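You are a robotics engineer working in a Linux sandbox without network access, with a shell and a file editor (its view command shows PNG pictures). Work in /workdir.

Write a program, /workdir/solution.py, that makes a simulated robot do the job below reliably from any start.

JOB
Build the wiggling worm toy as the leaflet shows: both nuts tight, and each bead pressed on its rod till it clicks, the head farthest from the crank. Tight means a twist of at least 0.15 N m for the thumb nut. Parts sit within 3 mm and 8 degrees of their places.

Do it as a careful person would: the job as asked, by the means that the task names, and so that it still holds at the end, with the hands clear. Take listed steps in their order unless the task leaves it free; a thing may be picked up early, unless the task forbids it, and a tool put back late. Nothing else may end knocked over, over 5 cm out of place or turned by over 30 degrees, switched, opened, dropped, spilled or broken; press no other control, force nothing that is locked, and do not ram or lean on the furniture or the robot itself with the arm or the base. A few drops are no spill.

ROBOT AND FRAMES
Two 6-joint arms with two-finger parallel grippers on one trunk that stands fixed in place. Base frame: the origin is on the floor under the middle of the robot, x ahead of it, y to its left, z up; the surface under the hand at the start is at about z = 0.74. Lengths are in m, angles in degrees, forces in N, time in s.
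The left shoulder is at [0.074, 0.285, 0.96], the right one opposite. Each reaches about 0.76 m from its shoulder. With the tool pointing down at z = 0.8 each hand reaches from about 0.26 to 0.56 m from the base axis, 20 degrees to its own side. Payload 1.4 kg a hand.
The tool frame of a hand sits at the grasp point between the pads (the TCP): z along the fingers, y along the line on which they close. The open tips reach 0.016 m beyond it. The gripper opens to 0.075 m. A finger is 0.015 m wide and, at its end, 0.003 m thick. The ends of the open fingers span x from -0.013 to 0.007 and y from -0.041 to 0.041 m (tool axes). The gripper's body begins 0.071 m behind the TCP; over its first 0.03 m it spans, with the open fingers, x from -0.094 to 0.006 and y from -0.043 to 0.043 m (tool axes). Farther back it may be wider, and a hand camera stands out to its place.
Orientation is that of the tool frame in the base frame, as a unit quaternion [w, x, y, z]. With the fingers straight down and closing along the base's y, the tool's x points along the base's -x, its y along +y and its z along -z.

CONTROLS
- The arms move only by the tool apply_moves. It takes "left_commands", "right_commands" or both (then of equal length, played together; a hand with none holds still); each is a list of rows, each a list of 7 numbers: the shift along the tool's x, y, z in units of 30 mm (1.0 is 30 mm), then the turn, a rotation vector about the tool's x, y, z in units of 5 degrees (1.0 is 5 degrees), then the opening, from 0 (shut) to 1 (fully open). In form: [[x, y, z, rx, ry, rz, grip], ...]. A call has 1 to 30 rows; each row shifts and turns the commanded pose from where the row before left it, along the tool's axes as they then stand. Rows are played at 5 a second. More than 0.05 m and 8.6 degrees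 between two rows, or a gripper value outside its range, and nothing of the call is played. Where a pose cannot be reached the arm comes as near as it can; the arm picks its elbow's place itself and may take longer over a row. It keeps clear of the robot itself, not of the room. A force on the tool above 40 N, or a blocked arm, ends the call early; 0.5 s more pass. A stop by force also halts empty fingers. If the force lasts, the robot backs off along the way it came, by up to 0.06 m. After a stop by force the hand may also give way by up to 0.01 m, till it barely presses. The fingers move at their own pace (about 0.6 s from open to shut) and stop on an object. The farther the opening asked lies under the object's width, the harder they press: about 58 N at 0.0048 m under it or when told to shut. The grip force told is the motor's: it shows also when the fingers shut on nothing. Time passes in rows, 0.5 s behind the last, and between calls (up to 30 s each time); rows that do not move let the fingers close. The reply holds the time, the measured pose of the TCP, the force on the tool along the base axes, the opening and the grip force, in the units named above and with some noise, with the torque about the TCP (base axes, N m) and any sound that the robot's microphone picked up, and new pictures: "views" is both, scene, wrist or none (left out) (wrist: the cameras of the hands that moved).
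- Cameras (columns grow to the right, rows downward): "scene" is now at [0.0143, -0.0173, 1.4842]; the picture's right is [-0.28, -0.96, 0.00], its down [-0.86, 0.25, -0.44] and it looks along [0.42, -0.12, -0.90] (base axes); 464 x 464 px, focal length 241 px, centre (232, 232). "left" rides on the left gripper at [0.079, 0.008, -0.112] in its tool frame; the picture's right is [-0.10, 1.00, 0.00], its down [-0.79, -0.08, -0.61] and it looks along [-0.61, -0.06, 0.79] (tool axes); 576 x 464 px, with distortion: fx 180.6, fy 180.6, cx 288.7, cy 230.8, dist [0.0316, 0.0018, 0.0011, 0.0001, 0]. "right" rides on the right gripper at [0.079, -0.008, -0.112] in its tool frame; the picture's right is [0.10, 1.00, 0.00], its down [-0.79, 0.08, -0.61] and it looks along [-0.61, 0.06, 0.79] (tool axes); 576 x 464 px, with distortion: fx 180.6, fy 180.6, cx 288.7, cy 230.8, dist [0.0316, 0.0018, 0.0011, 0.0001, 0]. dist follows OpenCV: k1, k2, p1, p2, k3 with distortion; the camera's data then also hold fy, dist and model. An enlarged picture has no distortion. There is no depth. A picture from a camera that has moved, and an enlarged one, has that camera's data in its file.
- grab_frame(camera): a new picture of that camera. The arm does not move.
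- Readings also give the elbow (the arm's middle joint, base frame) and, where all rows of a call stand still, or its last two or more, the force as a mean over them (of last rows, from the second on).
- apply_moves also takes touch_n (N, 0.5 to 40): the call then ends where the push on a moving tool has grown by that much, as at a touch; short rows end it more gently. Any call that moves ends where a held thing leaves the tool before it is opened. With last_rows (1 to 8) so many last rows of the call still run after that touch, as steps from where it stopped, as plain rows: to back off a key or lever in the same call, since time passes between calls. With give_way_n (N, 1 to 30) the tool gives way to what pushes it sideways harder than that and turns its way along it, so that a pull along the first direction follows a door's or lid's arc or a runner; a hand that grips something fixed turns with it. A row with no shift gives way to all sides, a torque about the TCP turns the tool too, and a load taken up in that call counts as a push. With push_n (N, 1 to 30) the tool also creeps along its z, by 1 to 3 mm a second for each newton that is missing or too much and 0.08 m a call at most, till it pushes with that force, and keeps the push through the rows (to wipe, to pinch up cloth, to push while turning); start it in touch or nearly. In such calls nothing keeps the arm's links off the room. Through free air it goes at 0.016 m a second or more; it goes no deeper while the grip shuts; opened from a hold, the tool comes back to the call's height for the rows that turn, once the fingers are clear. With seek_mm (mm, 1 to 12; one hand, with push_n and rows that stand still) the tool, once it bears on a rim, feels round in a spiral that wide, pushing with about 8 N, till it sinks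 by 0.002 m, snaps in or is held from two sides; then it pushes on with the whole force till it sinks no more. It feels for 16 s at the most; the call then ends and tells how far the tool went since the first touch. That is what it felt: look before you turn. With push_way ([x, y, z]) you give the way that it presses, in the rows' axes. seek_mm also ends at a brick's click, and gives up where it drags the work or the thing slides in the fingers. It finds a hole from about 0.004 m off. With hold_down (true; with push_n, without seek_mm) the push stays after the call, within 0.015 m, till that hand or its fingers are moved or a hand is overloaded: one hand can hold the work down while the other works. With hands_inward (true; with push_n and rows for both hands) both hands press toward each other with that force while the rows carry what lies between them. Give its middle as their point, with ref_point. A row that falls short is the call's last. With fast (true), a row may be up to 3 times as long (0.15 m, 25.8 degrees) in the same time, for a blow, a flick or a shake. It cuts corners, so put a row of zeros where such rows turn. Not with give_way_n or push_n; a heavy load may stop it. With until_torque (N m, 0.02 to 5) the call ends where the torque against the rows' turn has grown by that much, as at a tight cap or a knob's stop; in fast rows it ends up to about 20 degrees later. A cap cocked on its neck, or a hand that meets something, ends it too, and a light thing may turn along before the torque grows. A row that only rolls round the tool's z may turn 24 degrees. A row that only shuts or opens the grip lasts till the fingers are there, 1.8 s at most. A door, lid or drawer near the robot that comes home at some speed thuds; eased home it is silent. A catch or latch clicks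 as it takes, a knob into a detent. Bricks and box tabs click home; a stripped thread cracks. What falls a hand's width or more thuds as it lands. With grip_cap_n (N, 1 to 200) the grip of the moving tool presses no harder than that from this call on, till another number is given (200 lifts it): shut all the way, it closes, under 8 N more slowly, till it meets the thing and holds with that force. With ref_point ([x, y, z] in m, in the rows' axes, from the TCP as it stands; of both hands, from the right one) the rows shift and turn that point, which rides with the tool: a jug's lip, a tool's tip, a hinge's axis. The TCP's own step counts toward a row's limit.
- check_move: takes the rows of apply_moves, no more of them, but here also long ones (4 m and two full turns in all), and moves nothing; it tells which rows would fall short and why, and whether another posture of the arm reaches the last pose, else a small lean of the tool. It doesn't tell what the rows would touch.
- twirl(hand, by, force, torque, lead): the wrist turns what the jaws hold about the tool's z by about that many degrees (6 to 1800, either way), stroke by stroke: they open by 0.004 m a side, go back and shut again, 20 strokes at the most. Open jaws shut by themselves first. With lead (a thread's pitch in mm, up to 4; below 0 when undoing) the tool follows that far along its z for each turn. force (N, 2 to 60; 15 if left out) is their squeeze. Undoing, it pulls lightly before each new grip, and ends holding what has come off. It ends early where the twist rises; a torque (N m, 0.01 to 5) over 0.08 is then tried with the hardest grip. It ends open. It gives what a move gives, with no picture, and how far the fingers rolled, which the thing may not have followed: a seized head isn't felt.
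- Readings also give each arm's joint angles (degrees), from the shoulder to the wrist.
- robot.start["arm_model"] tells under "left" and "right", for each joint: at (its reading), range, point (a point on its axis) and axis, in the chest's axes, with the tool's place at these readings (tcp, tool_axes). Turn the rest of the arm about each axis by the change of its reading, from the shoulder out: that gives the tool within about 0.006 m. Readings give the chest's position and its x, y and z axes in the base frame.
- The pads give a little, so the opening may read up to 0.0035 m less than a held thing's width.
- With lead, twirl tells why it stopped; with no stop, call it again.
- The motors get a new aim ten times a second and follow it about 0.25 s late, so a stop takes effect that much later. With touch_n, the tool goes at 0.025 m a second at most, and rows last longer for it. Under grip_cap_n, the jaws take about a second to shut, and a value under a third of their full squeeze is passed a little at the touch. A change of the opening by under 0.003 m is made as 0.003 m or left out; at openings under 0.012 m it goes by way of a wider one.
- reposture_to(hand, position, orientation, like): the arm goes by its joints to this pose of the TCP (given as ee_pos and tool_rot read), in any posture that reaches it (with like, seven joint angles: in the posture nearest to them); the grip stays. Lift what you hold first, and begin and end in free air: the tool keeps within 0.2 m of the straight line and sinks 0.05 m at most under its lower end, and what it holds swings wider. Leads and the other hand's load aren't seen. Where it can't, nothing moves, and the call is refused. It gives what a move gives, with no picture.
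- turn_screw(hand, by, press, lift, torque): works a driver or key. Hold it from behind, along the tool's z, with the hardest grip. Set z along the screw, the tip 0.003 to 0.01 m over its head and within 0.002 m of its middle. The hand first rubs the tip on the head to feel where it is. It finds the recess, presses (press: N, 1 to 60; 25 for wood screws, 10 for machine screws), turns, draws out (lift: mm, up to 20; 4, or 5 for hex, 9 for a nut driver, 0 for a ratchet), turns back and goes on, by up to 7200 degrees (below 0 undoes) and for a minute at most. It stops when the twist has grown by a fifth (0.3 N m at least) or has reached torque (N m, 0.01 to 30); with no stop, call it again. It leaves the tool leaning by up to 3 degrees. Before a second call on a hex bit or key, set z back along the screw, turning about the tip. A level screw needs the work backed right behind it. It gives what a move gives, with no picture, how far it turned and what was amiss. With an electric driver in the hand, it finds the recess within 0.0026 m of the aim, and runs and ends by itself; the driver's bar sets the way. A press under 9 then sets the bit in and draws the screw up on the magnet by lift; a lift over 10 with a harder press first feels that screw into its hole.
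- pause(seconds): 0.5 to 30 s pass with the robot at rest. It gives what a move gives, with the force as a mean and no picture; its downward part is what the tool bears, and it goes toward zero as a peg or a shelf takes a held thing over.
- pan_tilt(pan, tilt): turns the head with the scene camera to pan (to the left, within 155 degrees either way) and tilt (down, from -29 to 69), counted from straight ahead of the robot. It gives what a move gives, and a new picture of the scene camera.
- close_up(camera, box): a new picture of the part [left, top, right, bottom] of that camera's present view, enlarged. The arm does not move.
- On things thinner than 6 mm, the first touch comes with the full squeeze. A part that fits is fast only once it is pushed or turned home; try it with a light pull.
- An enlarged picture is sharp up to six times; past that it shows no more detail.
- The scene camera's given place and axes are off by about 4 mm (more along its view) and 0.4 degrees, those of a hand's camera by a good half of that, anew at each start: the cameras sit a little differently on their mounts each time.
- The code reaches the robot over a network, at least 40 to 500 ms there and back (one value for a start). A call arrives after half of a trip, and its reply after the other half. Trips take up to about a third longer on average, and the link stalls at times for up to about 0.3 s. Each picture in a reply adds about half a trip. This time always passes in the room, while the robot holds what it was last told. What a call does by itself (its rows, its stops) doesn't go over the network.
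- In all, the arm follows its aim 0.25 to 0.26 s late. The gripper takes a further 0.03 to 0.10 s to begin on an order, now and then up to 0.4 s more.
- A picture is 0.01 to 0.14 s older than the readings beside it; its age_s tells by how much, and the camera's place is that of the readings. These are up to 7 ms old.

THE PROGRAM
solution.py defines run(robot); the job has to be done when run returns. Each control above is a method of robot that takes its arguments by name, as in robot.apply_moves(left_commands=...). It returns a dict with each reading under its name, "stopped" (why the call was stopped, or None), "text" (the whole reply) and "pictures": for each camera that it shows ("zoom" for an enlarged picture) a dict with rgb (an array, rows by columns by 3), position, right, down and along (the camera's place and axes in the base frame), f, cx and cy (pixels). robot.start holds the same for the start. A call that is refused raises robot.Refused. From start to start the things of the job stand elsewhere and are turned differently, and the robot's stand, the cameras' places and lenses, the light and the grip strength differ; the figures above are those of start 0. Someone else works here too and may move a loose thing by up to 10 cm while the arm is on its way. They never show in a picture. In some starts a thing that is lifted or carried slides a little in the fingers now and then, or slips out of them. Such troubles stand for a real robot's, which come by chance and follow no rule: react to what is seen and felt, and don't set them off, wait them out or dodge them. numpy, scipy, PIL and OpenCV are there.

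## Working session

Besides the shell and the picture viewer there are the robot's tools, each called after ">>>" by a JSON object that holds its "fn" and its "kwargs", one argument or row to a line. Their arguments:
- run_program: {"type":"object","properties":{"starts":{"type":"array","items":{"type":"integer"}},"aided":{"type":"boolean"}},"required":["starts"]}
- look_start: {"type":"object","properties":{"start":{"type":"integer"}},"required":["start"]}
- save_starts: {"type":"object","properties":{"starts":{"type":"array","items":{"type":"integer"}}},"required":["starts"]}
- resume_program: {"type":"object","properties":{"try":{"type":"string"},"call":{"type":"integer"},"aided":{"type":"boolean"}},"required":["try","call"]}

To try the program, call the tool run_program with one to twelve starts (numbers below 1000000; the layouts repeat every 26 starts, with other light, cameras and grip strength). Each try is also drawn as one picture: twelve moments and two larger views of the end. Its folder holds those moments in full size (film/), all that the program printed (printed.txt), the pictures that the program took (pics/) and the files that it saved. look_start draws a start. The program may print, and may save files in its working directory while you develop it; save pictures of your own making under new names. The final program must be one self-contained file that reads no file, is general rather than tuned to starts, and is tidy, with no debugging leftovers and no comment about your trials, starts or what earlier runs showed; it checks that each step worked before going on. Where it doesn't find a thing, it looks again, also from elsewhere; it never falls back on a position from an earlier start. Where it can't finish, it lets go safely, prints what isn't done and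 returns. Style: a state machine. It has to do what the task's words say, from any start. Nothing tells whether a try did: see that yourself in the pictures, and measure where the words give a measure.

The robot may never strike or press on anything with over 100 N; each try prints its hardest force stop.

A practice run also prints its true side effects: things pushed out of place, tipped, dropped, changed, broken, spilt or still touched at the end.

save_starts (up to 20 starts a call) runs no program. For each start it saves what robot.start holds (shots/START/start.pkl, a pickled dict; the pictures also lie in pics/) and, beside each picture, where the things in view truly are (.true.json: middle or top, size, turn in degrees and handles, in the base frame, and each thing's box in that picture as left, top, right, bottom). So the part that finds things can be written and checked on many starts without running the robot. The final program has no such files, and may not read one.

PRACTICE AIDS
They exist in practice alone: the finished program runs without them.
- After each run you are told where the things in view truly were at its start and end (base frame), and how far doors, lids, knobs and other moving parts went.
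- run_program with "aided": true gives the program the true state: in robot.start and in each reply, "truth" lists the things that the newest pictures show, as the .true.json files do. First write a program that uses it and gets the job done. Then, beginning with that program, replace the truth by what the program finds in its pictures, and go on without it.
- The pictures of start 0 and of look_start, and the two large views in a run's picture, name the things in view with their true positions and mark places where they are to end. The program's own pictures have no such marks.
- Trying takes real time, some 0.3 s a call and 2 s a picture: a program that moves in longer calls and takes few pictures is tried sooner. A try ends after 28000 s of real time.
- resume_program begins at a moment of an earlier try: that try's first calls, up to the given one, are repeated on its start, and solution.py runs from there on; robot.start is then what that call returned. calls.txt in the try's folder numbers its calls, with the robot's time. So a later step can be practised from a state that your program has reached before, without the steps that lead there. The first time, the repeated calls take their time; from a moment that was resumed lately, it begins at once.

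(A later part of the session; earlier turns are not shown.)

```bash
cd /workdir && grep -n "DROP" runs/045_start*/log.txt; for s in 239 209; do echo == $s; n=$(grep -n "DROP" runs/045_start$s/log.txt | head -1 | cut -d: -f1); sed -n "$((n-6)),$((n+45))p" runs/045_start$s/log.txt | cut -c1-220; done
```

```text
runs/045_start209/log.txt:58:[79 105]    DROP ('rod', 0) [-155.18  159.55   64.14]
runs/045_start239/log.txt:56:[77 107]    DROP ('rod', 0) [-94.24 159.12  64.52]
== 239
[67 94]    seen rod [ 0.62 -0.08  0.07] [0.09 0.04 0.  ] 0.815 88 sw 0.152
[67 94] TAKE 
[70 97]    look left [ 0.11 -0.33  0.25] [-0.05  0.03 -0.05] [786.     1.     0.11 237.   549.  ]
[73 100]    gripped 6.7 [ 0.58 -0.38 -0.55] 51.3
[75 102]    look left [-0.32  0.66 -0.51] [-0.01  0.1   0.06] [858.     1.     0.12 294.   564.  ]
[76 102]    in hand [-0.17  0.04 -0.44] [-0.12 -0.24 65.18] [ 0.18 -0.    0.44] 0.691 67 0.691
[77 107]    DROP ('rod', 0) [-94.24 159.12  64.52]
[80 110] INSERT 
[83 114]    look left [-0.66 -1.49  0.22] [-0.14  0.02 -0.09] [2030.      1.      0.19  953.   1076.  ]
[83 114]    toy bar [0.78 0.54] -0.01 0.877 540
[84 114]    in hand [ 1.93 -0.18 -0.07] [ 0.82  0.09 46.52] [-2.88  0.55 -2.42] 0.549 79 0.745
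[86 116]    look left [-0.29  0.08 -0.11] [-0.18  0.16 -0.  ] [1393.     1.     0.1  646.   747. ]
[87 117]    hover [-0.39 -3.36 29.15]
[88 119]    miss [ 3.46 -0.88 23.29] entry 26.0
[89 120]    miss [ 4.32 -1.08 17.79] entry 26.0
[90 122]    miss [ 6.87 -1.4   5.36] entry 26.0
[91 123]    miss [ 6.09 -0.81  0.11] entry 26.0
[91 123]    miss [ 6.09 -0.81  0.11] entry 26.0
[93 123]    look left [-0.25 -1.13  0.17] [-0.06 -0.06 -0.11] [1289.      1.      0.08  539.    750.  ]
[93 123]    toy bar [0.28 0.18] -0.072 0.866 531
[94 123]    in hand [-0.06 -0.05 -0.  ] [-0.21 -0.02 12.42] [-1.08  0.26  0.09] 0.594 41 0.576
[94 123]    miss [ 6.21 -1.09  0.74] entry 26.0
[97 126]    look left [-0.04  0.53 -0.22] [-0.    0.04  0.02] [1227.      1.      0.14  618.    609.  ]
[97 126]    toy bar [0.08 0.01] -0.014 0.894 551
[98 126]    in hand [ 1.26 -0.04  0.71] [ 0.16  0.78 56.98] [-6.02  1.93 14.18] 0.446 66 0.52
[100 128]    look left [ 1.44  1.72 -0.04] [ 0.05 -0.04  0.24] [1389.      1.      0.12  701.    688.  ]
[102 130]    hover [-0.77  0.13 28.9 ]
[103 132]    miss [-1.41  0.06 22.54] entry 26.0
[104 133]    miss [-1.1   0.28 12.46] entry 26.0
[105 135]    miss [-0.87 -0.48 -1.81] entry 26.0
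[105 135]    miss [-0.87 -0.48 -1.81] entry 26.0
[107 135]    look left [0.06 0.04 0.47] [-0.04 -0.02  0.06] [1379.      0.99    0.08  588.    771.  ]
[107 135]    toy bar [-0.02 -0.01] -0.011 0.884 539
[108 135]    in hand [-0.12  0.04  0.  ] [-0.45 -0.16 67.1 ] [-8.93  2.8   8.63] 0.485 33 0.637
[108 135]    miss [-18.11   9.33   8.72] entry 26.0
[111 138]    look left [ 0.33  0.42 -0.44] [-0.02  0.03  0.11] [1400.     1.     0.1  648.   752. ]
[111 138]    toy bar [-0. -0.] 0.011 0.864 532
[112 138]    in hand [-1.01 -0.01  0.47] [-1.35 -0.47  4.59] [-0.91  0.35 -0.09] 0.547 76 0.564
[114 140]    look left [-0.25  0.28 -0.33] [0.06 0.04 0.16] [684.    1.    0.1 324.  360. ]
[116 143]    hover [-2.    0.03 29.15]
[117 144]    miss [-2.51  0.57 22.81] entry 26.0
[118 145]    miss [-2.23 -1.24 14.76] entry 26.0
[119 147]    miss [ 0.47 -5.02  3.89] entry 26.0
[120 148]    miss [ 0.42 -5.69  3.48] entry 26.0
[122 150]    look left [-0.92 -1.45 -0.1 ] [-0.05  0.03 -0.11] [806.     1.     0.07 322.   484.  ]
[122 150]    miss [-3.16  0.63 -2.69] entry 26.0
[122 150]    miss [-3.16  0.63 -2.69] entry 26.0
[124 150]    look left [-0.09 -0.12 -0.03] [-0.01  0.01 -0.01] [790.     1.     0.07 320.   470.  ]
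[124 150]    toy bar [ 0.05 -0.04] -0.024 0.887 494
[125 150]    in hand [ 0.23 -0.48 -0.02] [ 0.25  0.01 19.59] [-2.47  0.16 -3.23] 0.547 29 0.631
[125 150]    miss [-17.55   8.21  -3.59] entry 26.0
[128 154]    look left [-0.1   0.02 -0.27] [-0.01  0.01 -0.01] [672.    1.    0.1 336.  336. ]
== 209
[70 95]    seen rod [1.02 0.41 0.12] [-0.14 -0.05 -0.  ] 0.88 95 sw -1.114
[70 95] TAKE 
[73 98]    look right [-0.57  1.01  0.08] [-0.03  0.07  0.1 ] [1677.      1.      0.26  701.    976.  ]
[75 100]    gripped 6.7 [ 1.06 -0.07  0.43] 55.9
[77 102]    look right [ 0.48 -0.41 -1.07] [-0.05  0.01 -0.04] [1467.      1.      0.26  569.    898.  ]
[78 102]    in hand [-0.56 -0.05  1.03] [ -0.02  -0.64 -62.32] [ 0.43  0.36 -1.03] 0.51 53 0.51
[79 105]    DROP ('rod', 0) [-155.18  159.55   64.14]
[82 109] INSERT 
[85 112]    look right [-1.29  0.92  0.8 ] [0.23 0.05 0.28] [525.     1.     0.12 121.   404.  ]
[85 112]    toy bar [ 1.01 -0.95] -0.169 0.684 212
[86 112]    in hand [1.72 0.92 1.14] [-2.26  0.59 21.23] [ 0.02  0.72 11.  ] 0.569 87 0.744
[88 115]    look right [ 1.64 -0.82 -0.08] [ 0.12  0.24 -0.01] [440.     1.     0.07 116.   324.  ]
[89 117]    hover [ 2.99 -1.29 30.19]
[90 118]    miss [ 1.64 -1.23 23.36] entry 26.0
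[91 119]    miss [ 2.2  -0.59 17.41] entry 26.0
[92 121]    miss [ 0.82 -1.1   0.62] entry 26.0
[92 121]    miss [ 0.82 -1.1   0.62] entry 26.0
[94 121]    look right [-1.01  0.75 -0.99] [ 0.32 -0.06  0.19] [562.     1.     0.13 168.   394.  ]
[94 121]    toy bar [-0.23  0.17] 0.073 0.625 188
[95 121]    in hand [ 0.26  0.12 -0.01] [ 0.26 -0.04 55.42] [-6.   -5.91  2.89] 0.507 36 0.777
[95 121]    miss [-27.42 -16.81   9.89] entry 26.0
[98 124]    look right [ 0.36 -0.43  0.32] [ 0.11  0.08 -0.03] [432.     1.     0.06 121.   311.  ]
[98 124]    toy bar [ 0.11 -0.11] -0.084 0.671 206
[99 124]    in hand [0.97 0.16 1.41] [-0.09 -1.02 43.32] [-0.05  0.11 -8.73] 0.725 111 0.745
[101 128]    look right no grid None [432.     1.     0.06 121.   311.  ]
[104 131]    hover [-0.1   0.22 28.29]
[105 132]    miss [ 2.32  1.58 27.8 ] entry 26.0
[107 135]    look right no grid None [432.     1.     0.06 121.   311.  ]
[107 135]    miss [ 1.71 -0.26 27.54] entry 26.0
[108 137]    miss [ 1.01  0.22 29.35] entry 26.0
[110 140]    look right no grid None [432.     1.     0.06 121.   311.  ]
[110 140]    miss [ 0.56  0.45 29.75] entry 26.0
[111 142]    miss [ 0.82  0.51 28.99] entry 26.0
[113 144]    look right no grid None [432.     1.     0.06 121.   311.  ]
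[113 144]    miss [ 0.64 -0.55 29.11] entry 26.0
[114 147]    miss [ 0.37 -0.24 28.57] entry 26.0
[114 147]    miss [ 0.37 -0.24 28.57] entry 26.0
[117 148]    look right no grid None [1425.      1.      0.13  781.    644.  ]
[117 148]    toy bar [-1.44 -0.19] -0.56 0.673 115
[118 148]    in hand [ 0.36 -0.47  0.21] [ 0.12  0.08 58.24] [-5.91 -7.11 -9.71] 0.589 63 0.903
[120 151]    look right no grid None [1425.      1.      0.13  781.    644.  ]
[123 155]    hover [-0.27  0.98 32.36]
[124 156]    miss [ 2.67  2.03 32.2 ] entry 26.0
[126 158]    look right no grid None [1425.      1.      0.13  781.    644.  ]
[126 158]    miss [ 0.33  1.09 32.05] entry 26.0
[127 161]    miss [ 0.6   0.66 32.08] entry 26.0
[129 163]    look right no grid None [1425.      1.      0.13  781.    644.  ]
[129 163]    miss [ 0.08 -0.23 32.16] entry 26.0
[130 166]    miss [ 0.51  0.13 31.92] entry 26.0
[132 168]    look right no grid None [1425.      1.      0.13  781.    644.  ]
[132 168]    miss [ 0.33  0.52 31.82] entry 26.0
[133 171]    miss [ 1.07  0.04 31.92] entry 26.0
```

```bash
cd /workdir && cat src/job.py | sed -n 420,763p
```

```text
        top = backed(arm.tool if is_card else plan.tool, LIFT)
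        arm.move(top, 0.025 if is_card else 0.04, free=not is_card)
        for pull in (2, 3, 4, 6, 8, 10):
            if is_card and top.p[2] - arm.tool.p[2] > 0.6 * LIFT:
                arm.push([arm.tool] * 4, -pull)  # a straight pull frees a card that is wedged
                log("   pull", pull, (arm.tool.p - plan.tool.p) * 1e3, arm.force)  # DEV
                arm.move(top, 0.025, free=False)
        self.measure_load([arm.look()] + [self.toy_view() for _ in range(is_card)])
        return State.INSERT if plan.is_home else State.SET_DOWN

    def insert(self):
        """Carries the part to its place and feels it in."""
        arm, bench, (kind, place) = self.arm, self.bench, self.todo[0]
        self.tries["insert", kind, place] += 1
        as_held = Grips(stacked([arm.tool]), stacked([arm.in_hand]), self.plan.width, vec(0))
        plan = best_way_home(arm, self.room(), bench, self.part, place, as_held) or self.plan
        fitting = Fitting(arm, lambda: bench.home(kind, place, last_bit(kind, arm.in_hand)), plan.goal)
        rod = bench.fitted("rod", place) if kind in BEADS else None
        afar = [self.head.zoom(rod.pose.p, 0.2)] if rod else []
        arm.travel(self.room(), fitting.above(STAND_OFF[kind]))
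        arm.sounds = ""
        for offset in OFFSETS:
            views = self.watch_toy()
            self.measure_load(views)
            if rod:
                bench.confirm((afar or views[1:]) + [views[0], arm.zoom(rod.pose @ (0.03 * EZ), 0.09)], rod)
            afar = []
            if fitting.feel_in(offset) and self.measure_load(self.watch_toy()):
                if fitting.is_in(0.003) and np.abs(fitting.misses()[:, :2]).max() < (0.008 if rod else 0.005):
                    return State.RELEASE
            fitting.withdraw()
        raise Hindered("the part doesn't go in")

    def release(self):
        """Lets go of the part and sees whether it sits at its place."""
        self.let_go()
        self.bench.parts.remove(self.part)
        if not self.arrived(*self.todo[0]):
            raise Hindered("the part isn't seen at its place")
        return self.step_done() if self.part.kind in BEADS and self.arm.heard_snap else State.CHOOSE

    def set_down(self):
        """Lays the part where the plan has it. The card and a rod go back into what they stood in."""
        arm, part, there = self.arm, self.part, self.plan.goal
        fitting = Fitting(arm, lambda: (there, SOCKETS.get(part.kind, 0.0)), there)
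        arm.travel(self.room(), backed(there @ arm.in_hand.inv(), LIFT))
        for offset in 2 * OFFSETS[1:]:
            self.measure_load([arm.look(), self.head.zoom(arm.load.p, 0.34)])
            if fitting.feel_in(offset) if part.kind in SOCKETS else fitting.lay():
                self.let_go()
                part.maybe_tipped, part.bad_grips = part.kind in BEADS, part.bad_grips[-2:]
                part.pose.p[2], self.tries["set down"] = there.p[2], 0
                return State.CHOOSE
            fitting.withdraw()
        raise Hindered("the part can't be set down")

    # ---- fastening it
    def reach_round(self, part, point, width, span):
        """Brings open fingers round a fitted part, at the upper end of a stroke that turns it."""
        self.stroke = best_stroke(self.arms, self.room(part), point, width, span)
        if self.stroke is None:
            raise Hindered("no hand can turn the part")
        log("   stroke", self.stroke.arm.side, self.stroke[1:])  # DEV
        self.use(self.stroke.arm)
        self.arm.travel(self.room(), backed(self.stroke.pose(point, self.stroke.high), LIFT), width)

    def slack(self):
        """How far the nut stands above the bar."""
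        return self.part.pose.p[2] - self.bench.home("nut", self.part.place)[0].p[2]

    def nut_grip(self):
        return self.bench.home("nut", self.part.place)[0].p + (max(self.slack(), 0) + 0.005) * EZ

    def grip_nut(self, force):
        self.arm.grip(0, force)
        if abs(self.arm.width - THICKNESS["nut"]) > 0.0035:
            raise Hindered("the fingers don't hold the nut")

    def screw(self):
        """Runs a nut down its stud with a light grip. Each stroke leads the toy back toward where it stood."""
        bench, nut, width = self.bench, self.part, THICKNESS["nut"] + 0.011
        self.reach_round(nut, self.nut_grip(), width, 120)
        arm, stroke = self.arm, self.stroke
        self.sits(nut)
        arm.move(stroke.pose(self.nut_grip(), stroke.high), 0.04)
        fresh = abs(self.slack() - PROUD["nut"]) < 0.001
        left = 360 * PROUD["nut"] / LEAD - 45 if fresh else 360 * (self.slack() - 0.0007) / LEAD
        for k in range(80):
            end = max(stroke.low, stroke.high - left)
            if stroke.high - end < 20 or self.tries["tighten", nut]:
                return State.TIGHTEN
            back = np.clip(0.2 * (bench.site @ bench.toy.inv() @ nut.pose.p - nut.pose.p), -0.003, 0.003)
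            watchful = k % 3 == 0 or norm(back) > 0.001
            if watchful:
                arm.look()
                arm.settle(stroke.pose(self.nut_grip(), stroke.high), 0.0018, tries=2)
            self.grip_nut(6)
            free = stroke.sweep(self.nut_grip(), stroke.high, end, back, until_torque=0.15)
            arm.grip(width)
            nut.pose = nut.pose.shifted((end - stroke.high) / 360 * LEAD * EZ)
            if watchful or left < 400 or not free:
                self.sits(nut)
            left = np.clip(left - (stroke.high - end), *(360 * (self.slack() + vec(-0.001, 0.0007)) / LEAD))
            log("   stroke left", left, "slack", self.slack() * 1e3, free)  # DEV
            stroke.swing_back(self.nut_grip(), end)
            left = left if free or self.slack() > 0.001 else 0
        raise Hindered("the nut doesn't run down")

    def tighten(self):
        """Turns the nut on with a hard grip, bearing down on it, till the twist is well over what is asked."""
        arm, bench, stroke, twists = self.arm, self.bench, self.stroke, [0.0, 0.0]
        self.tries["tighten", self.part] += 1
        for _ in range(10):
            self.watch_toy()
            arm.settle(stroke.pose(self.nut_grip(), stroke.high))
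            self.grip_nut(HARDEST)
            self.watch_toy()
            yaw, first = stroke.high, heading(bench.toy)
            arm.push([stroke.pose(self.nut_grip(), yaw)] * 4, BEARING)
            while yaw > stroke.low:
                yaw -= 7 if len(twists) > 4 and max(twists[-3:]) < 0.12 else 3
                arm.push([stroke.pose(self.nut_grip(), yaw)], BEARING, wait=5)
                twists.append((arm.moment + np.cross(arm.tool.p - self.nut_grip(), arm.force))[2])
                most = np.mean(sorted(twists)[-2:])
                dragged = not bench.track_toy([self.toy_view()]) or wrap(first - heading(bench.toy)) > 1.0
                log("   twist", yaw, twists[-1], "dragged", wrap(first - heading(bench.toy)), "width", arm.width * 1e3, "hand", heading(arm.tool), arm.force, arm.reply[arm.side + "_gripper_force"], "true", truth_now(arm, self.nut_grip()))  # DEV
                if most > 0.31 or dragged:
                    arm.push([arm.tool] * 4, 0)
                    self.let_go()
                    if self.sits(self.part) and most > 0.26 and self.slack() < 0.0015:
                        return self.step_done()
                    raise Hindered("the nut isn't tight yet")
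            arm.push([arm.tool] * 4, 0)
            arm.grip(THICKNESS["nut"] + 0.011)
            self.sits(self.part)
            stroke.swing_back(self.nut_grip(), yaw)
        raise Hindered("the nut doesn't get tight")

    def bear_on(self, bead, forces, enough):
        """Bears down on a bead with one force after the other till a test says that it is enough.
        Tells whether the bead is at its place afterwards."""
        arm, tool = best_pose(self.arms, self.room(bead), *presses(bead.pose.p), STRADDLE, 0.02)
        if arm is None:
            raise Hindered("no hand can press the bead")
        self.use(arm)
        log("   press", arm.side, arm.angles(tool).round(), "pitch", np.degrees(np.arcsin(-tool.R[2, :2])))  # DEV
        arm.sounds, before = "", bead.pose.p
        arm.travel(self.room(), tool.shifted(0.015 * EZ), STRADDLE)
        self.sits(bead)
        tool = tool.shifted(bead.pose.p - before)
        arm.settle(tool.shifted(0.003 * EZ), 0.001, [CRADLE], 3)
        arm.move(tool.shifted(-0.001 * EZ), 0.015, free=False)
        lead = 0 * EZ
        for force in forces:
            arm.push([tool.shifted((arm.tool.p - tool.p) * EZ + lead)] * 2, force, CRADLE, 1)
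            off = arm.tool @ CRADLE - tool @ CRADLE
            lead = np.clip(lead - 0.5 * off, -0.003, 0.003) * (1, 1, 0)
            if enough() or norm(off[:2]) > 0.009 or off[2] < -0.018:
                break
        log("   pressed", force, tool.R.T @ off * 1e3, arm.force, arm.width * 1e3, arm.sounds)  # DEV
        arm.push([tool.shifted((arm.tool.p - tool.p) * EZ)] * 4, 0, CRADLE, 1)
        if arm.width > STRADDLE + 0.0025 or tool.p[2] - arm.tool.p[2] > 0.013:
            arm.grip(2 * BEAD_R + 0.008)  # fingers that have slid round the bead would draw its rod out
        arm.move(tool.shifted(0.02 * EZ), 0.04)
        self.bench.track_cams(self.watch_toy())
        return self.sits(bead)

    def press(self):
        """Presses a bead on its rod, harder and harder, till it clicks."""
        bench, bead, rod = self.bench, self.part, self.bench.fitted("rod", self.part.place)
        sits, clicked = self.bear_on(bead, (4, *range(8, 35, 2)), lambda: self.arm.heard_snap), self.arm.heard_snap
        if not (sits or self.view_place(bead.kind, bead.place) and self.sits(bead)):
            bench.parts.remove(bead)
            if not self.sits(rod):
                bench.parts.remove(rod)
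                self.todo.insert(0, ("rod", rod.place))
            raise Hindered("the bead isn't on its rod")
        if not clicked:
            if self.try_again(("press", bead.place), 2):
                raise Hindered("the bead doesn't click")
            self.flaws.append(f"no click was heard from the bead on rod {bead.place + 1}")
        return self.step_done()

    # ---- ending
    def offset(self, part, views):
        """How far a bead sways, nothing for another part that sits, or None if it isn't seen at its place.
        Where the head's views don't show it there, a hand looks."""
        bench = self.bench
        if not (bench.confirm(views, part) and bench.is_home(part)):
            if not (self.view_place(part.kind, part.place) and self.sits(part)):
                return None
            views = [self.arm.zoom(part.pose.p, ZOOM[part.kind])]
        return norm(bench.sway(views, part)) if part.kind in BEADS else 0.0

    def inspect(self):
        """With the hands clear, sees whether the camshaft stands as it did, the head looks ahead and all parts sit."""
        bench, parts = self.bench, [self.bench.fitted(*step) for step in STEPS]
        self.park(*self.arms)
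        views = [self.head.zoom(bench.toy @ mm(0, y, 90), 0.24) for y in (-70, 70)]
        bench.track_toy(views)
        bench.track_cams(views)
        bench.confirm(views, parts[-1])
        face = pose_by_eyes(views[1], parts[-1].pose.p)
        self.gaze = heading(bench.toy.inv() @ face) if face else 180
        log("   inspect phase", bench.phase, "face", self.gaze, "toy", (bench.site.inv() @ bench.toy).p * 1e3, heading(bench.site.inv() @ bench.toy))  # DEV
        dbg("inspect", views, toy=bench.toy, pts=[p.pose.p for p in bench.parts])  # DEV
        if abs(bench.phase) > 12 and self.try_again("align", 8):
            return State.ALIGN
        if abs(self.gaze) > 4.5 and self.try_again("face", 4):
            return State.FACE
        offsets = {part: self.offset(part, views) for part in parts}
        log("   offsets", vec(*(offsets[p] or -0.001 for p in sorted(parts[12:], key=lambda p: p.place))) * 1e3)  # DEV
        self.leaning = sorted((part for part in parts if (offsets[part] or 0) > 0.78 * SWAY), key=lambda part: part.place)
        if any(offsets[bead] > 0.88 * SWAY for bead in self.leaning) and self.try_again("straighten", 10):
            return State.STRAIGHTEN
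        self.park(*self.arms)
        flaws = self.flaws + ["the head isn't seen to look ahead"] * int(abs(self.gaze) > 8)
        flaws += [f"the {NAMES[part.kind].format(part.place + 1)} isn't seen at its place"
                  for part, offset in offsets.items() if offset is None or offset > SWAY]
        print("Not sure to be done: " + "; ".join(flaws) if flaws else "The toy is built.")
        return State.DONE

    def align(self):
        """Turns the camshaft back, where pressing has turned it, by bearing on a bead whose cam stands aside."""
        bench, side = self.bench, np.sign(self.bench.phase)
        sixths = max(int((abs(bench.phase) - 12) // 60), 0)

        def enough():
            bench.track_cams([self.arm.look(), self.toy_view()])
            return wrap(side * bench.phase - 60 * sixths) < 7

        self.bear_on(next(part for part in bench.parts if part.kind in BEADS and part.place == 3 + side * (1 - sixths)),
                     (4, *range(8, 30)), enough)
        return State.INSPECT

    def face(self):
        """Turns the head with its rod, stroke by stroke, till the eyes look ahead."""
        bench, head, width = self.bench, self.bench.fitted("head", 0), 2 * BEAD_R + 0.008
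        self.reach_round(head, head.pose.p, width, 60)
        arm, stroke, span = self.arm, self.stroke, self.stroke.high - self.stroke.low
        for k in range(24):
            views = self.watch_toy() + [arm.zoom(head.pose.p, ZOOM["head"])]
            bench.confirm(views, head)
            face, expected = pose_by_eyes(views[2], head.pose.p), self.gaze
            self.gaze = heading(bench.toy.inv() @ face) if face else expected
            log("   face", bool(face), self.gaze)  # DEV
            if abs(self.gaze) < 2.5:
                break
            sprung_back = np.clip(wrap(self.gaze - expected), -6, 6) if k else 0
            start, end = (stroke.low + stroke.high + np.clip(self.gaze + sprung_back, -span, span) * vec(1, -1)) / 2
            self.gaze += end - start
            arm.move(backed(stroke.pose(head.pose.p, start), LIFT))
            arm.settle(stroke.pose(head.pose.p, start), 0.0012, tries=3)
            arm.grip(0, 15)
            stroke.sweep(head.pose.p, start, end)
            arm.grip(width)
            arm.move(backed(stroke.pose(head.pose.p, end), LIFT))
        return State.INSPECT

    def straighten(self):
        """Swings a leaning rod upright about its hole, by its bead. As the rod falls back within the hole's play,
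        it is swung a little farther: toward its cam's middle, and away from where it has leaned."""
        bench, bead, width = self.bench, self.leaning.pop(0), 2 * BEAD_R + 0.01

        def swung(tool, middle):
            hole = bench.toy @ vec(0, ROD_Y[bead.place], BAR_TOP - BAR_HALF[2])
            beyond = 0.08 * cam_middles(bench.phase)[bead.place, 0] - 0.12 * self.sways[bead]
            return tool.turned(swing(middle - hole, bench.toy.R @ vec(beyond, 0, middle[2] - hole[2])), hole)

        tools, costs = bead_grips(bead.pose.p)
        costs += np.minimum(*(arm.strain(swung(tools, bead.pose.p)) for arm in self.arms))
        arm, tool = best_pose(self.arms, self.room(bead), tools, costs, width, LIFT)
        if arm is None:
            raise Hindered("no hand can grip the bead")
        self.use(arm)
        log("   straighten", bead.place, arm.side, arm.angles(tool).round())  # DEV
        arm.travel(self.room(), backed(tool, LIFT), width)
        views = self.watch_toy()[1:] + [arm.zoom(bead.pose.p, ZOOM[bead.kind])]
        self.sways[bead] = 0.6 * self.sways[bead] + bench.sway(views, bead) @ bench.toy.R[:, 0]
        tool = tool.shifted(bead.pose.p - tool @ PAD)
        arm.move(tool, 0.04)
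        arm.look()
        if arm.settle(tool, 0.0006) < 0.002:
            arm.grip(0, 10)
            held, lead = (arm.tool.inv() @ bead.pose.p) * (1, 0, 1), 0.001 * EZ
            upright = swung(arm.tool, arm.tool @ held)
            arm.move(upright.shifted(lead), 0.006, free=False)
            arm.look()
            for _ in range(2):
                miss = (upright @ held - arm.tool @ held) * (1, 1, 0)
                log("   led", miss * 1e3, np.degrees(rotvec(arm.tool.R @ upright.R.T)), arm.width * 1e3)  # DEV
                if norm(miss) > 0.0007:
                    lead = lead + 0.6 * miss
                    arm.move(upright.shifted(lead), free=False)
            arm.grip(width)
        arm.move(backed(arm.tool, LIFT))
        return State.STRAIGHTEN if self.leaning else State.INSPECT

    def recover(self):
        """After a slip or a hindrance: frees the hand and takes up the work again."""
        arm = self.arm
        if not self.bench or not all(hand.is_calibrated for hand in self.arms):
            return State.SURVEY if self.try_again("survey", 2) else State.GIVE_UP
        if self.plan and self.part:
            self.part.bad_grips.append(self.plan.tool.R)
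        if arm.has_lost_load:
            log("   slipped at", self.bench.toy.inv() @ arm.load.p * 1e3)  # DEV
            arm.held.pose = arm.load
            self.bench.parts.remove(arm.held)
            arm.held = None
            dbg("slipped", [arm.look(), self.toy_view()], toy=self.bench.toy, pose=self.part.pose)  # DEV
        if arm.held and arm.held.kind != "card":
            arm.in_hand = self.plan.in_hand  # any slide is measured anew
        if arm.held and self.plan.is_home and self.try_again(("go on", self.part), 3 if arm.held.kind == "card" else 1):
            return State.INSERT
        if arm.held:
            spot = arm.held.kind in ROUND_KINDS and nearest_rest(arm, self.bench, self.plan.goal.R)
            self.plan = self.plan._replace(goal=spot or self.plan.tool @ self.plan.in_hand, is_home=False)
            return State.SET_DOWN if self.try_again("set down", 4) else State.GIVE_UP
        if not self.try_again("troubles", MOST_TROUBLES):
            return State.GIVE_UP
        if arm.opening == 0:
            self.let_go()
        self.park(*self.arms)
        self.bench.track_toy([self.toy_view()])
        return State.CHOOSE

    def give_up(self):
        """Tells what isn't done, lowers a held part on to what is under it and draws the hands back."""
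        print("Not done:", ", ".join(NAMES[kind].format(place + 1) for kind, place in self.todo) or "the last check")
        arm = self.arm
        if arm.held and not arm.has_lost_load:
            way = stacked(arm.tool.shifted(-drop * EZ) for drop in np.arange(0, 0.4, 0.002))
            arm.move(way[np.argmax(arm.gaps(self.room(), way) < 0.001)], 0.04, free=False)
            self.let_go()
        arm.held = None
        self.park(*self.arms)
        return State.DONE


def run(robot):
    if dev_run(robot):  # DEV
        return  # DEV
    Job(robot).run()
```

```bash
cd /workdir && sed -n 1,300p src/arm.py; sed -n 76,86p runs/045_start239/calls.txt | cut -c1-300
```

```text
# ---------------------------------------------------------------- an arm
JAWS, HARDEST = 0.075, 200  # widest opening, and the cap (N) that doesn't limit the grip
PAD = mm(0, 0, 9.5)  # middle of the fingertips' pads in the tool's axes
# A finger's edges and the balls that fill it, with y counted from its pad; then the balls of the rest of the hand.
FINGER_BACK = np.array([(6.5, 2.73, 15), (6.5, 7.39, -11), (6.5, 16.23, -32)]) / 1000
FINGER_FACE = np.array([(6.5, 0, 16), (-5, 0.07, 16), (-13, -0.18, 6.6), (-30, 0.87, -11.5)]) / 1000
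FINGER_BALLS = np.array([(4.7, 1.3, 14.2, 1.9), (-3.5, 1.3, 14.2, 1.9), (4, 1.8, 7, 2.6), (-3, 1.8, 7, 2.6),
                         (-10, 1.8, 6, 2.6), (3, 2.7, -2, 3.5), (-7, 2.7, -2, 3.5), (-18, 2.7, -3, 3.5),
                         (2, 3.5, -12, 5), (-11, 3.5, -12, 5), (-26, 3.5, -13, 5), (0, 6, -25, 8), (-18, 6, -25, 8),
                         (-38, 5, -24, 8), (-3, 9, -43, 12), (-26, 9, -43, 12), (-52, 6, -37, 12), (-76, 4, -45, 13),
                         (-8, 6, -63, 15), (-42, 6, -63, 15), (-76, 4, -63, 15)]) / 1000
HAND_BALLS = np.array([(x, y, -90, 27) for x in (-16, -44, -72) for y in (-21, 21)]
                      + [(x, y, -82, 12) for x in (-3, -85) for y in (-34, 34)]
                      + [(-44, 0, -125, 38), (-44, 0, -166, 42), (25, 0, -125, 16), (55, 0, -125, 16),
                         (86, -8, -121, 24), (86, 8, -121, 24)]) / 1000


def finger_outline(width):
    rows = [edge(a, b, n) for line, counts in ((FINGER_BACK, (12, 12)), (FINGER_FACE, (5, 6, 12)))
            for a, b, n in zip(line, line[1:], counts)] + [edge(mm(6.5, 0.5, 16), mm(6.5, 2.1, 16), 4)]
    rows = np.vstack(rows) + np.r_[width / 2 * EY, 0, 0, 0]
    return np.vstack([rows, rows * (1, -1, 1, 1, -1, 1)])


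def hand_balls(width):
    finger = FINGER_BALLS + (0, width / 2, 0, 0)
    return np.vstack([finger, finger * (1, -1, 1, 1), HAND_BALLS])


def hanging(y):
    """Axes of a hand that closes along y and points down as steeply as it then can."""
    z = unit(y[2] * y - EZ)
    return np.c_[np.cross(y, z), y, z]


def backed(tool, height):
    """A hand's pose drawn upward along the faces of its pads."""
    way = EZ - tool.R[..., 2:, 1] * tool.R[..., 1]
    return tool.shifted(height * way / (np.linalg.norm(way, axis=-1, keepdims=True) + 1e-9))


def features(T):
    """Numbers for poses that differ by 1 where these are 0.1 m or 50 degrees apart."""
    return np.concatenate([10 * T.p, 0.8 * T.R.reshape(*T.p.shape[:-1], 9)], -1)


def eased(n):
    return 0.5 - 0.5 * np.cos(np.pi * np.arange(1, n + 1) / n)


class Slipped(Exception):
    """The held part has left the fingers."""


class Hindered(Exception):
    """A step can't go on as planned."""


class Arm:
    """An arm, moved by where its hand truly is. The motors' readings are off by joint offsets, by sag under
    the arm's weight, by play and by how the arm stands; a Kalman filter learns these from what the hand's camera
    sees of the mat. What they leave unexplained is kept as a stray shift for each pose that it has looked from."""
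    LAG = vec(0.15, 0.27, 0.19, 0.16, 0.18, 0.2)  # degrees by which friction makes each joint trail its aim
    PLAY = vec(0.12, 0.1, 0.1, 0.15, 0.15, 0.2)
    # The errors' likely sizes: stray shift; play, offset and sag of the joints; tilt and shift of the arm's base.
    PRIOR = np.r_[mm(1.5, 1.5, 1), PLAY, [3.0] * 6, 0.2, 0.2, 1.0, 1.0, 1.0, mm(10, 6, 2)]
    STIFFNESS = vec(80, 80, 80, 10, 10, 10)
    MASSES = vec(1.47, 0.98, 0.47, 0.4, 0.6)

    def __init__(self, robot, side):
        self.robot, self.side = robot, side
        self.chain, self.camera = Chain(side), Camera(robot, side)
        self.errors, self.doubt = np.zeros(len(self.PRIOR)), np.diag(self.PRIOR ** 2)
        self.marks = np.empty((0, 15))  # rows of a pose's features and the stray shift there
        self.read(robot.start)
        self.aim, self.lag, self.strive, self.opening = self.chain.pose(self.q), np.zeros(6), np.zeros(6), JAWS
        self.told_mount = self.mount = self.aim.inv() @ self.camera.first.told
        self.mat, self.fixes, self.fixed_at, self.fingers_seen = None, 0, self.q, 0.0
        self.held, self.in_hand, self.sounds = None, None, ""
        self.rest = Pose(tool_axes(-15 * self.chain.sign, 26), (0.30, -0.37 * self.chain.sign, 1.07))

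    # ---- where the hand is
    def read(self, reply):
        w, x, y, z = reply[self.side + "_tool_rot"]
        self.q = self.chain.solve(Pose(Rotation.from_quat([x, y, z, w]).as_matrix(), reply[self.side + "_ee_pos"]))[0]
        self.force = vec(*reply.get(self.side + "_mean force", reply[self.side + "_wrist_force"]))
        self.moment = vec(*reply[self.side + "_moment"])
        self.width = reply[self.side + "_gripper_width"]
        self.reply = reply

    def error_terms(self, q):
        """How the filter's angle errors add to the joint angles in a posture."""
        points, axes, tool = self.chain.joints(q)
        middles = np.concatenate([(points[..., 1:5, :] + points[..., 2:, :]) / 2, tool @ [mm(-44, 0, -90)]], -2)
        moment = self.MASSES @ ((middles[..., None, :, :] - points[..., None, :]) * np.triu(np.ones((6, 6)))[:, 1:, None])
        torque = 9.81 * (axes[..., 1] * moment[..., 0] - axes[..., 0] * moment[..., 1])
        each = np.broadcast_to(np.eye(6), torque.shape + (6,))
        return np.concatenate([each, each, (each * torque[..., None])[..., 1:5]], -1)

    @property
    def stand(self):
        return Pose().turned(turn(EY, self.errors[-4]), self.chain.base).shifted(self.errors[-3:])

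    def nearness(self, T):
        return (np.sum((features(T)[..., None, :] - self.marks[:, :12]) ** 2, -1) + 1e-9) ** -2

    def stray(self, T):
        weights = self.nearness(T)
        return weights @ self.marks[:, 12:] / (weights.sum(-1, keepdims=True) + 1)

    def true_pose(self, q):
        T = self.stand @ self.chain.pose(q + self.error_terms(q) @ self.errors[3:-4])
        return T.shifted(self.stray(T.shifted(self.stray(T))))

    def angles(self, T):
        """The readings at which the hand truly has a pose."""
        q = true = self.chain.solve(self.stand.inv() @ T.shifted(-self.stray(T)))[0]
        for _ in range(2):
            q = true - self.error_terms(q) @ self.errors[3:-4]
        return q

    def shift_base(self, shift):
        self.errors[9] += self.chain.sign * heading(shift)
        self.errors[-3:] = shift @ (self.chain.base + self.errors[-3:]) - self.chain.base

    @property
    def tool(self):
        return self.true_pose(self.q)

    @property
    def load(self):
        """Pose of the held part."""
        return self.tool @ self.in_hand

    @property
    def is_calibrated(self):
        return self.fixes >= 3 and self.fingers_seen > 0.45

    @property
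    def has_lost_load(self):
        return bool(self.held) and self.width < 0.45 * THICKNESS[self.held.kind]

    @property
    def heard_snap(self):
        return "snap" in self.sounds or "click" in self.sounds

    def picture(self, way, focal):
        view = self.camera.view(way, focal)
        self.q = self.chain.solve(view.told @ self.told_mount.inv())[0]
        view.pose = self.mount
        finger = np.vstack([FINGER_BACK, FINGER_FACE, mm(6.5, 0, -60), mm(6.5, 22, -60), mm(-70, 0, -40)])
        for piece in ((0, 1, 3, 4, 5), (1, 2, 5, 6, 7, 8, 9)):
            for s in (1, -1):
                view.block((finger[list(piece)] + self.width / 2 * EY) * (1, s, 1))
        view.pose = self.tool @ self.mount
        return view

    def zoom(self, point, size):
        """An enlarged picture that shows about size (m) round a point."""
        way = (self.tool @ self.mount).inv() @ point
        return self.picture(way, self.camera.first.h * max(way[2], 0.05) / size)

    def sensitivity(self):
        """How the camera's pose (shift, turn) changes with the filter's errors."""
        terms = self.error_terms(self.q)
        points, axes, tool = self.chain.joints(self.q + terms @ self.errors[3:-4])
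        points, axes = np.vstack([points, self.chain.base]), np.vstack([axes, EY])
        turns = np.radians(np.vstack([np.cross(axes, tool @ self.mount.p - points).T, axes.T]))
        return np.c_[np.eye(6, 3), turns[:, :6] @ terms, turns[:, 6], np.eye(6, 3)]

    def learn(self, pose, info):
        """Corrects the errors by a measured pose of the camera."""
        noise, before = 1.5 * np.linalg.inv(info) + np.diag([0.00008 ** 2] * 3 + [0.0003 ** 2] * 3), self.errors
        tool = pose @ self.mount.inv()
        before[:3] = self.stray(tool)
        self.marks = np.vstack([self.marks[self.nearness(tool) < 16], np.r_[features(tool), before[:3]]])
        for _ in range(3):
            H, guess = self.sensitivity(), self.tool @ self.mount
            gain = self.doubt @ H.T @ np.linalg.inv(H @ self.doubt @ H.T + noise)
            self.errors = before + gain @ (np.r_[pose.p - guess.p, rotvec(pose.R @ guess.R.T)] + H @ (self.errors - before))
            self.marks[-1, 12:] = self.errors[:3]
        self.doubt, self.fixes = self.doubt - gain @ H @ self.doubt, self.fixes + 1

    def forget_play(self):
        """What is known of the stray shift and of the joints' play fades as the arm moves."""
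        fade = np.r_[[0.7 * np.exp(-norm(self.q - self.fixed_at) / 20)] * 9, np.ones(len(self.PRIOR) - 9)]
        self.errors, self.fixed_at = self.errors * fade, self.q
        self.doubt = self.doubt * np.outer(fade, fade) + np.diag((1 - fade ** 2) * self.PRIOR ** 2)

    def look(self, landmark=None):
        """A wide picture, with which the hand's pose is corrected if it shows enough of the mat. The grid's
        cells are all alike: landmark(view, pose, cells) tells which of them a camera is over."""
        view = self.picture(vec(0, -0.52, 1), 320)
        self.forget_play()
        H, guess = self.sensitivity()[:3], view.pose
        spread = min(0.007 + np.sqrt(np.trace(H @ self.doubt @ H.T)), 0.02)
        found = fit_grid([view], self.mat, guess, spread, 8.0 if self.fixes < 3 else 3.0)
        if found and landmark:
            found = landmark(view, found[0], GRID * combinations((0, -1, 1), (0, -1, 1), 0).T @ self.mat.R.T), found[1]
        view.located = found is not None and guess.gap(found[0])[0] < 2.2 * spread
        before = self.tool  # DEV
        if view.located:
            self.learn(*found)
            log("   look", self.side, (self.tool.p - before.p) * 1e3, np.degrees(rotvec(self.tool.R @ before.R.T)), vec(*fit_grid.last))  # DEV
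        else:  # DEV
            log("   look", self.side, "no grid", found and view.pose.gap(found[0]), vec(*fit_grid.last))  # DEV
        view.pose = self.tool @ self.mount
        return view

    def find_fingers(self):
        """Corrects the camera's place on the hand by where it sees the fingertips."""
        views = []
        for width in (0.022, 0.06):
            self.grip(width)
            views.append(self.picture(vec(0, 0.07, 1), 650))
            views[-1].pose, views[-1].width = self.told_mount, self.width

        def shape(x, view):
            rows = finger_outline(view.width) + np.r_[x, 0, 0, 0]
            return rows, np.ones(len(rows), bool)

        def dark(view):
            on = [(0.0065, s * (view.width / 2 + 0.006), z) for s in (-1, 1) for z in mm(-20, -25, -30)]
            return (view.val < 1.35 * np.median(view.sample(view.project(on), view.val)) + 0.03) & (view.sat < 0.33)

        fit = max((Fit(views, shape, y * EY, [0.01] * 3, mm(4, 3, 2, 1, 0.5, 0.3), dark) for y in mm(-4, 0, 4)),
                  key=lambda f: f.share)
        log("fingers", self.side, fit.x * 1e3, fit.share)  # DEV
        if fit.share > max(self.fingers_seen, 0.45):
            self.mount, self.fingers_seen = self.told_mount.shifted(-fit.x), fit.share

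    # ---- what the arm can do
    def strain(self, T):
        """How awkward poses are for the arm: 0 at best, infinite where they are out of reach.
        An arm whose wrist droops far under its reading strays much as it nears its full stretch."""
        q, spare = self.chain.solve(self.stand.inv() @ T)
        q = q - self.errors[9:15]
        margin = np.minimum(q - self.chain.LOW, self.chain.HIGH - q).min(-1)
        cost = 4 / np.maximum(margin, 2) + ((q[..., 4] - 90) / 70) ** 2 + (q[..., 5] / 130) ** 2
        cost += np.minimum(0.0045 * max(self.errors[12] - 1.5, 0) / np.maximum(spare, 0.002), 1.7) ** 2
        aloft = np.min((T @ HAND_BALLS[:, :3])[..., 2] - HAND_BALLS[:, 3], -1) > MAT_Z + 0.006
        return np.where((spare > 0.002) & (margin > 2) & aloft, cost + 0.003 / np.maximum(spare, 0.002), np.inf)

    def clearance(self, room, T, width, load=np.empty((0, 4))):
        """Least gaps between the room and the arm at poses, with balls that it carries (tool axes).
        The robot keeps well off its own trunk, by where it reads the hand to be."""
        q, hand = self.angles(T), hand_balls(width)
        arm = np.concatenate([moved_balls(T, np.vstack([hand, load])), self.chain.forearm(self.chain.solve(T)[0])], 1)
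        off_trunk = Room().clearance(moved_balls(self.chain.pose(q), hand), 0.03)
        return np.minimum(room.clearance(arm), np.maximum(off_trunk - 0.01, 0.35 * off_trunk) - min(room.margin, 0))

    def effort(self, room, T, width, rise):
        """How awkward and how cramped it is to come down to poses from a rise above them."""
        cost, gap = (self.strain(T) + self.strain(backed(T, rise))) / 2, np.full(len(T.p), 0.02)
        for h in (0, 0.003, rise / 2, rise):
            live = np.isfinite(cost) & (gap > 0.002)
            if live.any():
                gap[live] = np.minimum(gap[live], self.clearance(room, backed(T[live], h), width) + 0.002 * (h == 0))
        return np.where(gap > 0.002, cost + 0.003 / np.maximum(gap, 0.002) - 0.15, np.inf)

    def bulk(self):
        """Balls that fill the arm as it stands."""
        points = self.chain.joints(self.q)[0]
        links = np.vstack([np.linspace(a, b, 8) for a, b in zip(points[1:4], points[2:5])])
        return np.vstack([moved_balls(self.tool, hand_balls(self.width)), np.c_[links, np.full(len(links), 0.045)],
                          self.chain.forearm(self.q)])

    def gaps(self, room, T):
        """Least gaps to the room at poses, with the fingers as they are and with what they hold."""
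        load = moved_balls(self.in_hand, self.held.balls()) if self.held else np.empty((0, 4))
        return self.clearance(room, T, self.width, load)

    # ---- moving
    def send(self, aims, **options):
        """Plays one row for each aim. Tells whether all were played."""
        for first in range(0, len(aims), 30):
            rows = []
            for aim in aims[first:first + 30]:
                step, self.aim = self.aim.inv() @ aim, aim
                rows.append([*map(float, step.p / 0.03), *map(float, np.degrees(rotvec(step.R)) / 5),
                             float(np.clip(self.opening / JAWS, 0, 1))])
            self.read(self.robot.apply_moves(**{self.side + "_commands": rows}, **options))
            self.sounds += str(self.reply.get("heard", ""))
            stopped = self.reply["stopped"] or "out of reach" in self.reply["text"]
            if stopped:
                self.aim, self.lag, self.strive = self.chain.pose(self.q), np.zeros(6), np.zeros(6)
            if self.has_lost_load:
                raise Slipped("the part has slipped from the fingers")
            if stopped:
                return False
        return True

    def follow(self, postures, free=True, wait=1, strive=np.zeros(6), **options):
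        """Goes through joint angles, each aimed at so that friction brings the joints to rest on them, and
        by strive beyond. In free air, where the arm comes to rest also tells where the motors' aim is."""
        aims, last, before = [], self.q, self.strive
        for k, q in enumerate(postures):
            self.lag, last = np.clip(self.lag + 1.5 * (q - last), -self.LAG, self.LAG), q
76 102.2 s close_up
77 106.7 s apply_moves
78 107.9 s apply_moves
79 109.3 s apply_moves
80 110.3 s apply_moves
81 113.5 s apply_moves
82 113.5 s close_up
83 113.7 s close_up
84 114.0 s close_up
85 116.1 s apply_moves
86 116.2 s close_up
```

```bash
cd /workdir && sed -n 300,452p src/arm.py; ls runs/045_start239/dbg | head -30; cat tools/show.py
```

```text
            self.lag, last = np.clip(self.lag + 1.5 * (q - last), -self.LAG, self.LAG), q
            self.strive = before + (strive - before) * min((k + 1) / min(len(postures), 4), 1)
            start, aim = aims[-1] if aims else self.aim, self.chain.pose(q + self.lag + self.strive)
            n = int(max(vec(*start.gap(aim)) / (0.048, 8.3))) + 1
            aims += [start.towards(aim, (i + 1) / n) for i in range(n)]
        played = self.send(aims + aims[-1:] * wait, **options)
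        if played and free:
            seen = self.chain.pose(self.q + self.lag)
            self.aim = self.aim.towards(seen, min(0.45 + self.aim.gap(seen)[0] / 0.008, 1))
        return played

    def move(self, T, speed=0.06, **options):
        """Goes straight to a pose."""
        start = self.tool
        n = int(max(vec(*start.gap(T)) / (0.2 * speed, 4))) + 1
        return self.follow(self.angles(stacked(start.towards(T, (k + 1) / n) for k in range(n))), **options)

    def settle(self, T, within=0.0009, points=(PAD,), tries=4):
        """Corrects the hand's pose till some points (tool axes) are close to where they belong.
        Tells how far off they stay."""
        before = np.inf
        for k in range(tries + 1):
            miss = np.linalg.norm((self.tool @ points - T @ points) * (1, 1, 0.5), axis=1).max()
            if miss < within or miss > max(0.003, 0.7 * before) or k == tries:
                return miss
            before = miss
            self.move(T)

    def push(self, poses, force, point=PAD, wait=2, **options):
        """Goes through poses, aiming beyond them by as much as the soft joints need to bear down with a
        force at a point (tool axes)."""
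        postures = [self.angles(T) for T in poses]
        torque = self.chain.jacobian(postures[-1]).T @ np.r_[-force * EZ, np.cross(poses[-1].R @ point, -force * EZ)]
        return self.follow(postures, False, wait, np.degrees(torque / self.STIFFNESS), **options)

    def raised(self, q, height, part=1.0):
        """A posture with the hand lifted part of the way to a height, and drawn in as far as that needs."""
        low = self.true_pose(q)
        high, inward = low.shifted(part * max(height - low.p[2], 0) * EZ), unit((self.chain.base - low.p) * (1, 1, 0))
        near = stacked(high.shifted(d * inward) for d in np.arange(0, 0.2, 0.005))
        reached = np.isfinite(self.strain(near))
        return self.angles(near[np.argmax(reached)] if reached.any() else low)

    def ways_to(self, T):
        """Chains of postures that lead to a pose, each with the margin that it should keep: first straight or
        raised ones, then those in which the joints take turns."""
        first, last, lower = self.q, self.angles(T), min(self.tool.p[2], T.p[2])
        parts, slants = (0.33, 0.67, 1), ((0, 0), (0.25, 0), (0, 0.25), (0.25, 0.25))
        for margin, height, (up, down) in itertools.product((0.009, 0.003), lower + np.arange(0, 0.3, 0.025), slants):
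            yield margin, ([first] + [self.raised(first + up * t * (last - first), height, t) for t in parts]
                           + [self.raised(last + down * t * (first - last), height, t) for t in parts[::-1]] + [last])
        for k, draw in enumerate(np.random.default_rng(0).uniform(0, 1, (300, 12))):
            middle = self.raised(first + draw[:6] * (last - first) + 30 * draw[6] * vec(0, 1, -1, 0, 0, 0), lower + 0.3 * draw[7])
            aside = np.r_[10 * draw[9:] - 5, 0, 0, 0] * (k % 2)
            above = [self.raised(q + aside, self.true_pose(q).p[2] + 0.06 * draw[8]) for q in (first, last)]
            yield 0.009 - 2e-5 * k, [first, above[0], middle, above[1], last]

    def route(self, room, T):
        """Joint angles along a clear way to a pose, or None."""
        ends = stacked([self.tool, T])
        at_ends = self.gaps(room, ends) - 0.0015
        for margin, stops in self.ways_to(T):
            dense = np.vstack([np.linspace(a, b, 2 + int(norm(b - a) / 10)) for a, b in zip(stops, stops[1:])])
            poses = list(self.chain.pose(dense))
            rows = np.cumsum([0] + [max(vec(*a.gap(b)) / (0.024, 5.2)) + 1e-6 for a, b in zip(poses, poses[1:])])

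            def along(parts):
                return np.array([np.interp(parts * rows[-1], rows, column) for column in dense.T]).T

            way = self.true_pose(along(np.linspace(0, 1, int(5 * rows[-1]) + 3)))
            far = np.linalg.norm(way.p[:, None] - ends.p, axis=2)
            need = np.min(at_ends + 0.1 * far + np.clip(-at_ends, 0, 0.5 * far), 1, initial=margin)
            if np.all(self.gaps(room, way) > need):
                return along(eased(int(rows[-1]) + 3))
        return None

    def rise_clear(self, room):
        """Draws the hand straight up out of anything that it or its load is close to."""
        rises = stacked(backed(self.tool, height) for height in np.arange(0, 0.08, 0.004))
        gaps = np.where(np.isfinite(self.strain(rises)), self.gaps(room, rises), -1)
        k = np.argmax(gaps > 0.002)
        if k and gaps[:k].min() > gaps[0] - 0.01:
            log("   RISE", k * 4, gaps[0] * 1e3)  # DEV
            self.move(backed(rises[k], 0.004), 0.04)

    def travel(self, room, T, opening=None):
        """Goes to a pose by a clear way. The fingers close to a given opening before that, or open to it after."""
        self.rise_clear(room)
        if opening and opening < self.opening:
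            self.grip(opening)
        way = self.route(room, T)
        if way is None:  # DEV
            log("   NO ROUTE", self.side, self.tool.p, T.p, self.gaps(room, stacked([self.tool, T])) * 1e3)  # DEV
        if way is None or not self.follow(way, wait=2) or self.tool.gap(T)[0] > 0.015:
            raise Hindered(f"the {self.side} arm can't get where it has to")
        if opening and opening > self.opening:
            self.grip(opening)

    def grip(self, width, force=HARDEST):
        self.opening = width
        self.send([self.aim] * 2, grip_cap_n=force)


class Head:
    """The scene camera. Its pose is corrected by the mat's grid."""

    def __init__(self, robot, arms):
        self.robot, self.arms, self.camera, self.pose = robot, arms, Camera(robot, "scene"), None

    def turn(self, pan, tilt):
        self.pose = View(self.robot.pan_tilt(pan=float(pan), tilt=float(tilt))["pictures"]["scene"]).told

    def zoom(self, point, size):
        way = self.pose.inv() @ point
        return self.place(self.camera.view(way, self.camera.first.h * way[2] / size))

    def locate(self, views, mat):
        """Fits the camera to the mat's grid, sharing the mismatch between the two. Gives the mat's pose, or None."""
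        found = fit_grid(views, mat, self.pose, 0.01, 0.5)
        if found is None:
            return None
        shift, along = self.pose.p - found[0].p, found[0].R[:, 2]
        shift = (shift - 0.8 * along * shift[2] / along[2]) * (1, 1, 0)
        self.pose = found[0].shifted(shift)
        for view in views:
            self.place(view)
        return mat.shifted(shift)

    def follow_mat(self, view):
        """All places are reckoned from the mat: where a view shows that it has slid, the robot counts as moved."""
        mat = self.arms[0].mat
        found = fit_grid([view], mat, self.pose, 0.008, 1.0)
        if found is None:
            return
        (pose, info), ways = found, np.c_[np.eye(6, 2), np.r_[np.cross(EZ, self.pose.p - mat.p), EZ]]
        seen = np.r_[pose.p - self.pose.p, rotvec(pose.R @ self.pose.R.T)]
        x, y, yaw = np.linalg.solve(ways.T @ info @ ways, ways.T @ info @ seen)
        if 0.0007 < np.hypot(x, y) + 0.15 * abs(yaw) < 0.025:
            log("   MAT", x * 1e3, y * 1e3, np.degrees(yaw), vec(*fit_grid.last))  # DEV
            shift = Pose().turned(rot(yaw * EZ), mat.p).shifted(vec(x, y, 0))
            view.pose = self.pose = shift @ self.pose
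            for arm in self.arms:
                arm.shift_base(shift)

    def place(self, view):
        """Gives a view the camera's pose and marks what the arms hide in it."""
        view.pose = self.pose
        view.blocked[:] = 0
        balls = np.vstack([arm.bulk() for arm in self.arms])
        balls = balls[(self.pose.inv() @ balls[:, :3])[:, 2] > 0.1]
        for (u, v), r in zip(view.project(balls[:, :3]), view.scale(balls[:, :3]) * (balls[:, 3] + 0.003)):
            cv2.circle(view.blocked, (int(u), int(v)), int(r), 1.0, -1)
        return view
0010_survey.pkl
0036_loose_bar.pkl
0039_loose_bar.pkl
0044_hand_bar.pkl
0047_toy.pkl
0048_hand_bar.pkl
0058_toy.pkl
0059_hand_bar.pkl
0063_fitted_bar.pkl
0063_toy.pkl
0067_loose_rod.pkl
0076_hand_rod.pkl
0083_toy.pkl
0084_hand_rod.pkl
0093_toy.pkl
0094_hand_rod.pkl
0097_toy.pkl
0098_hand_rod.pkl
0107_toy.pkl
0108_hand_rod.pkl
0111_toy.pkl
0112_hand_rod.pkl
0124_toy.pkl
0125_hand_rod.pkl
0128_toy.pkl
0129_hand_rod.pkl
0141_toy.pkl
0142_hand_rod.pkl
0146_toy.pkl
0147_fitted_rod.pkl
"""show.py run pattern... : montage of dbg views with fit marks"""
import sys,glob,pickle,cv2,numpy as np
sys.path.insert(0,'/workdir/tools')
from d import mont
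args=sys.argv[1:]; opt={a.split('=')[0]:float(a.split('=')[1]) for a in args if '=' in a}; args=[a for a in args if '=' not in a]
ims=[];labels=[]
for pat in args[1:]:
    for f in sorted(glob.glob(f'/workdir/runs/{args[0]}/dbg/*{pat}*.pkl')):
        V,extra=pickle.load(open(f,'rb'))
        if 'v' in opt: V=[V[int(opt['v'])]]
        for v in V:
            im=cv2.imdecode(v['jpg'],1)[...,::-1].copy()
            if v['marks'] is not None and opt.get('m',1):
                for p,g in zip(*v['marks']): cv2.circle(im,(int(p[0]*8),int(p[1]*8)),9,(0,255,255) if g else (255,0,255),-1,cv2.LINE_AA,3)
            if v['pts'] is not None and opt.get('m',1):
                c=(np.array(v['pts'])-v['p'])@v['R']; uv=v['f']*c[:,:2]/np.maximum(c[:,2:],1e-3)+v['c']
                for p in np.clip(uv,-1e4,1e4): cv2.circle(im,(int(p[0]*8),int(p[1]*8)),9,(255,255,255),-1,cv2.LINE_AA,3)
            ims.append(im[::-1,::-1] if im.shape[1]>500 else im); labels.append(f.split('/')[-3][-7:]+' '+f.split('/')[-1][:-4])
n=int(opt.get('n',12)); k=int(opt.get('k',0))
print(len(ims)); mont(ims[k:k+n],int(opt.get('c',3)),opt.get('s',.85),labels=labels[k:k+n])
```

```bash
cd /workdir && python3 tools/show.py 045_start239 0076_hand 0084_hand 0094_hand 0108_hand 0147_fit c=4 s=0.7 n=16
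```

```text
14
```

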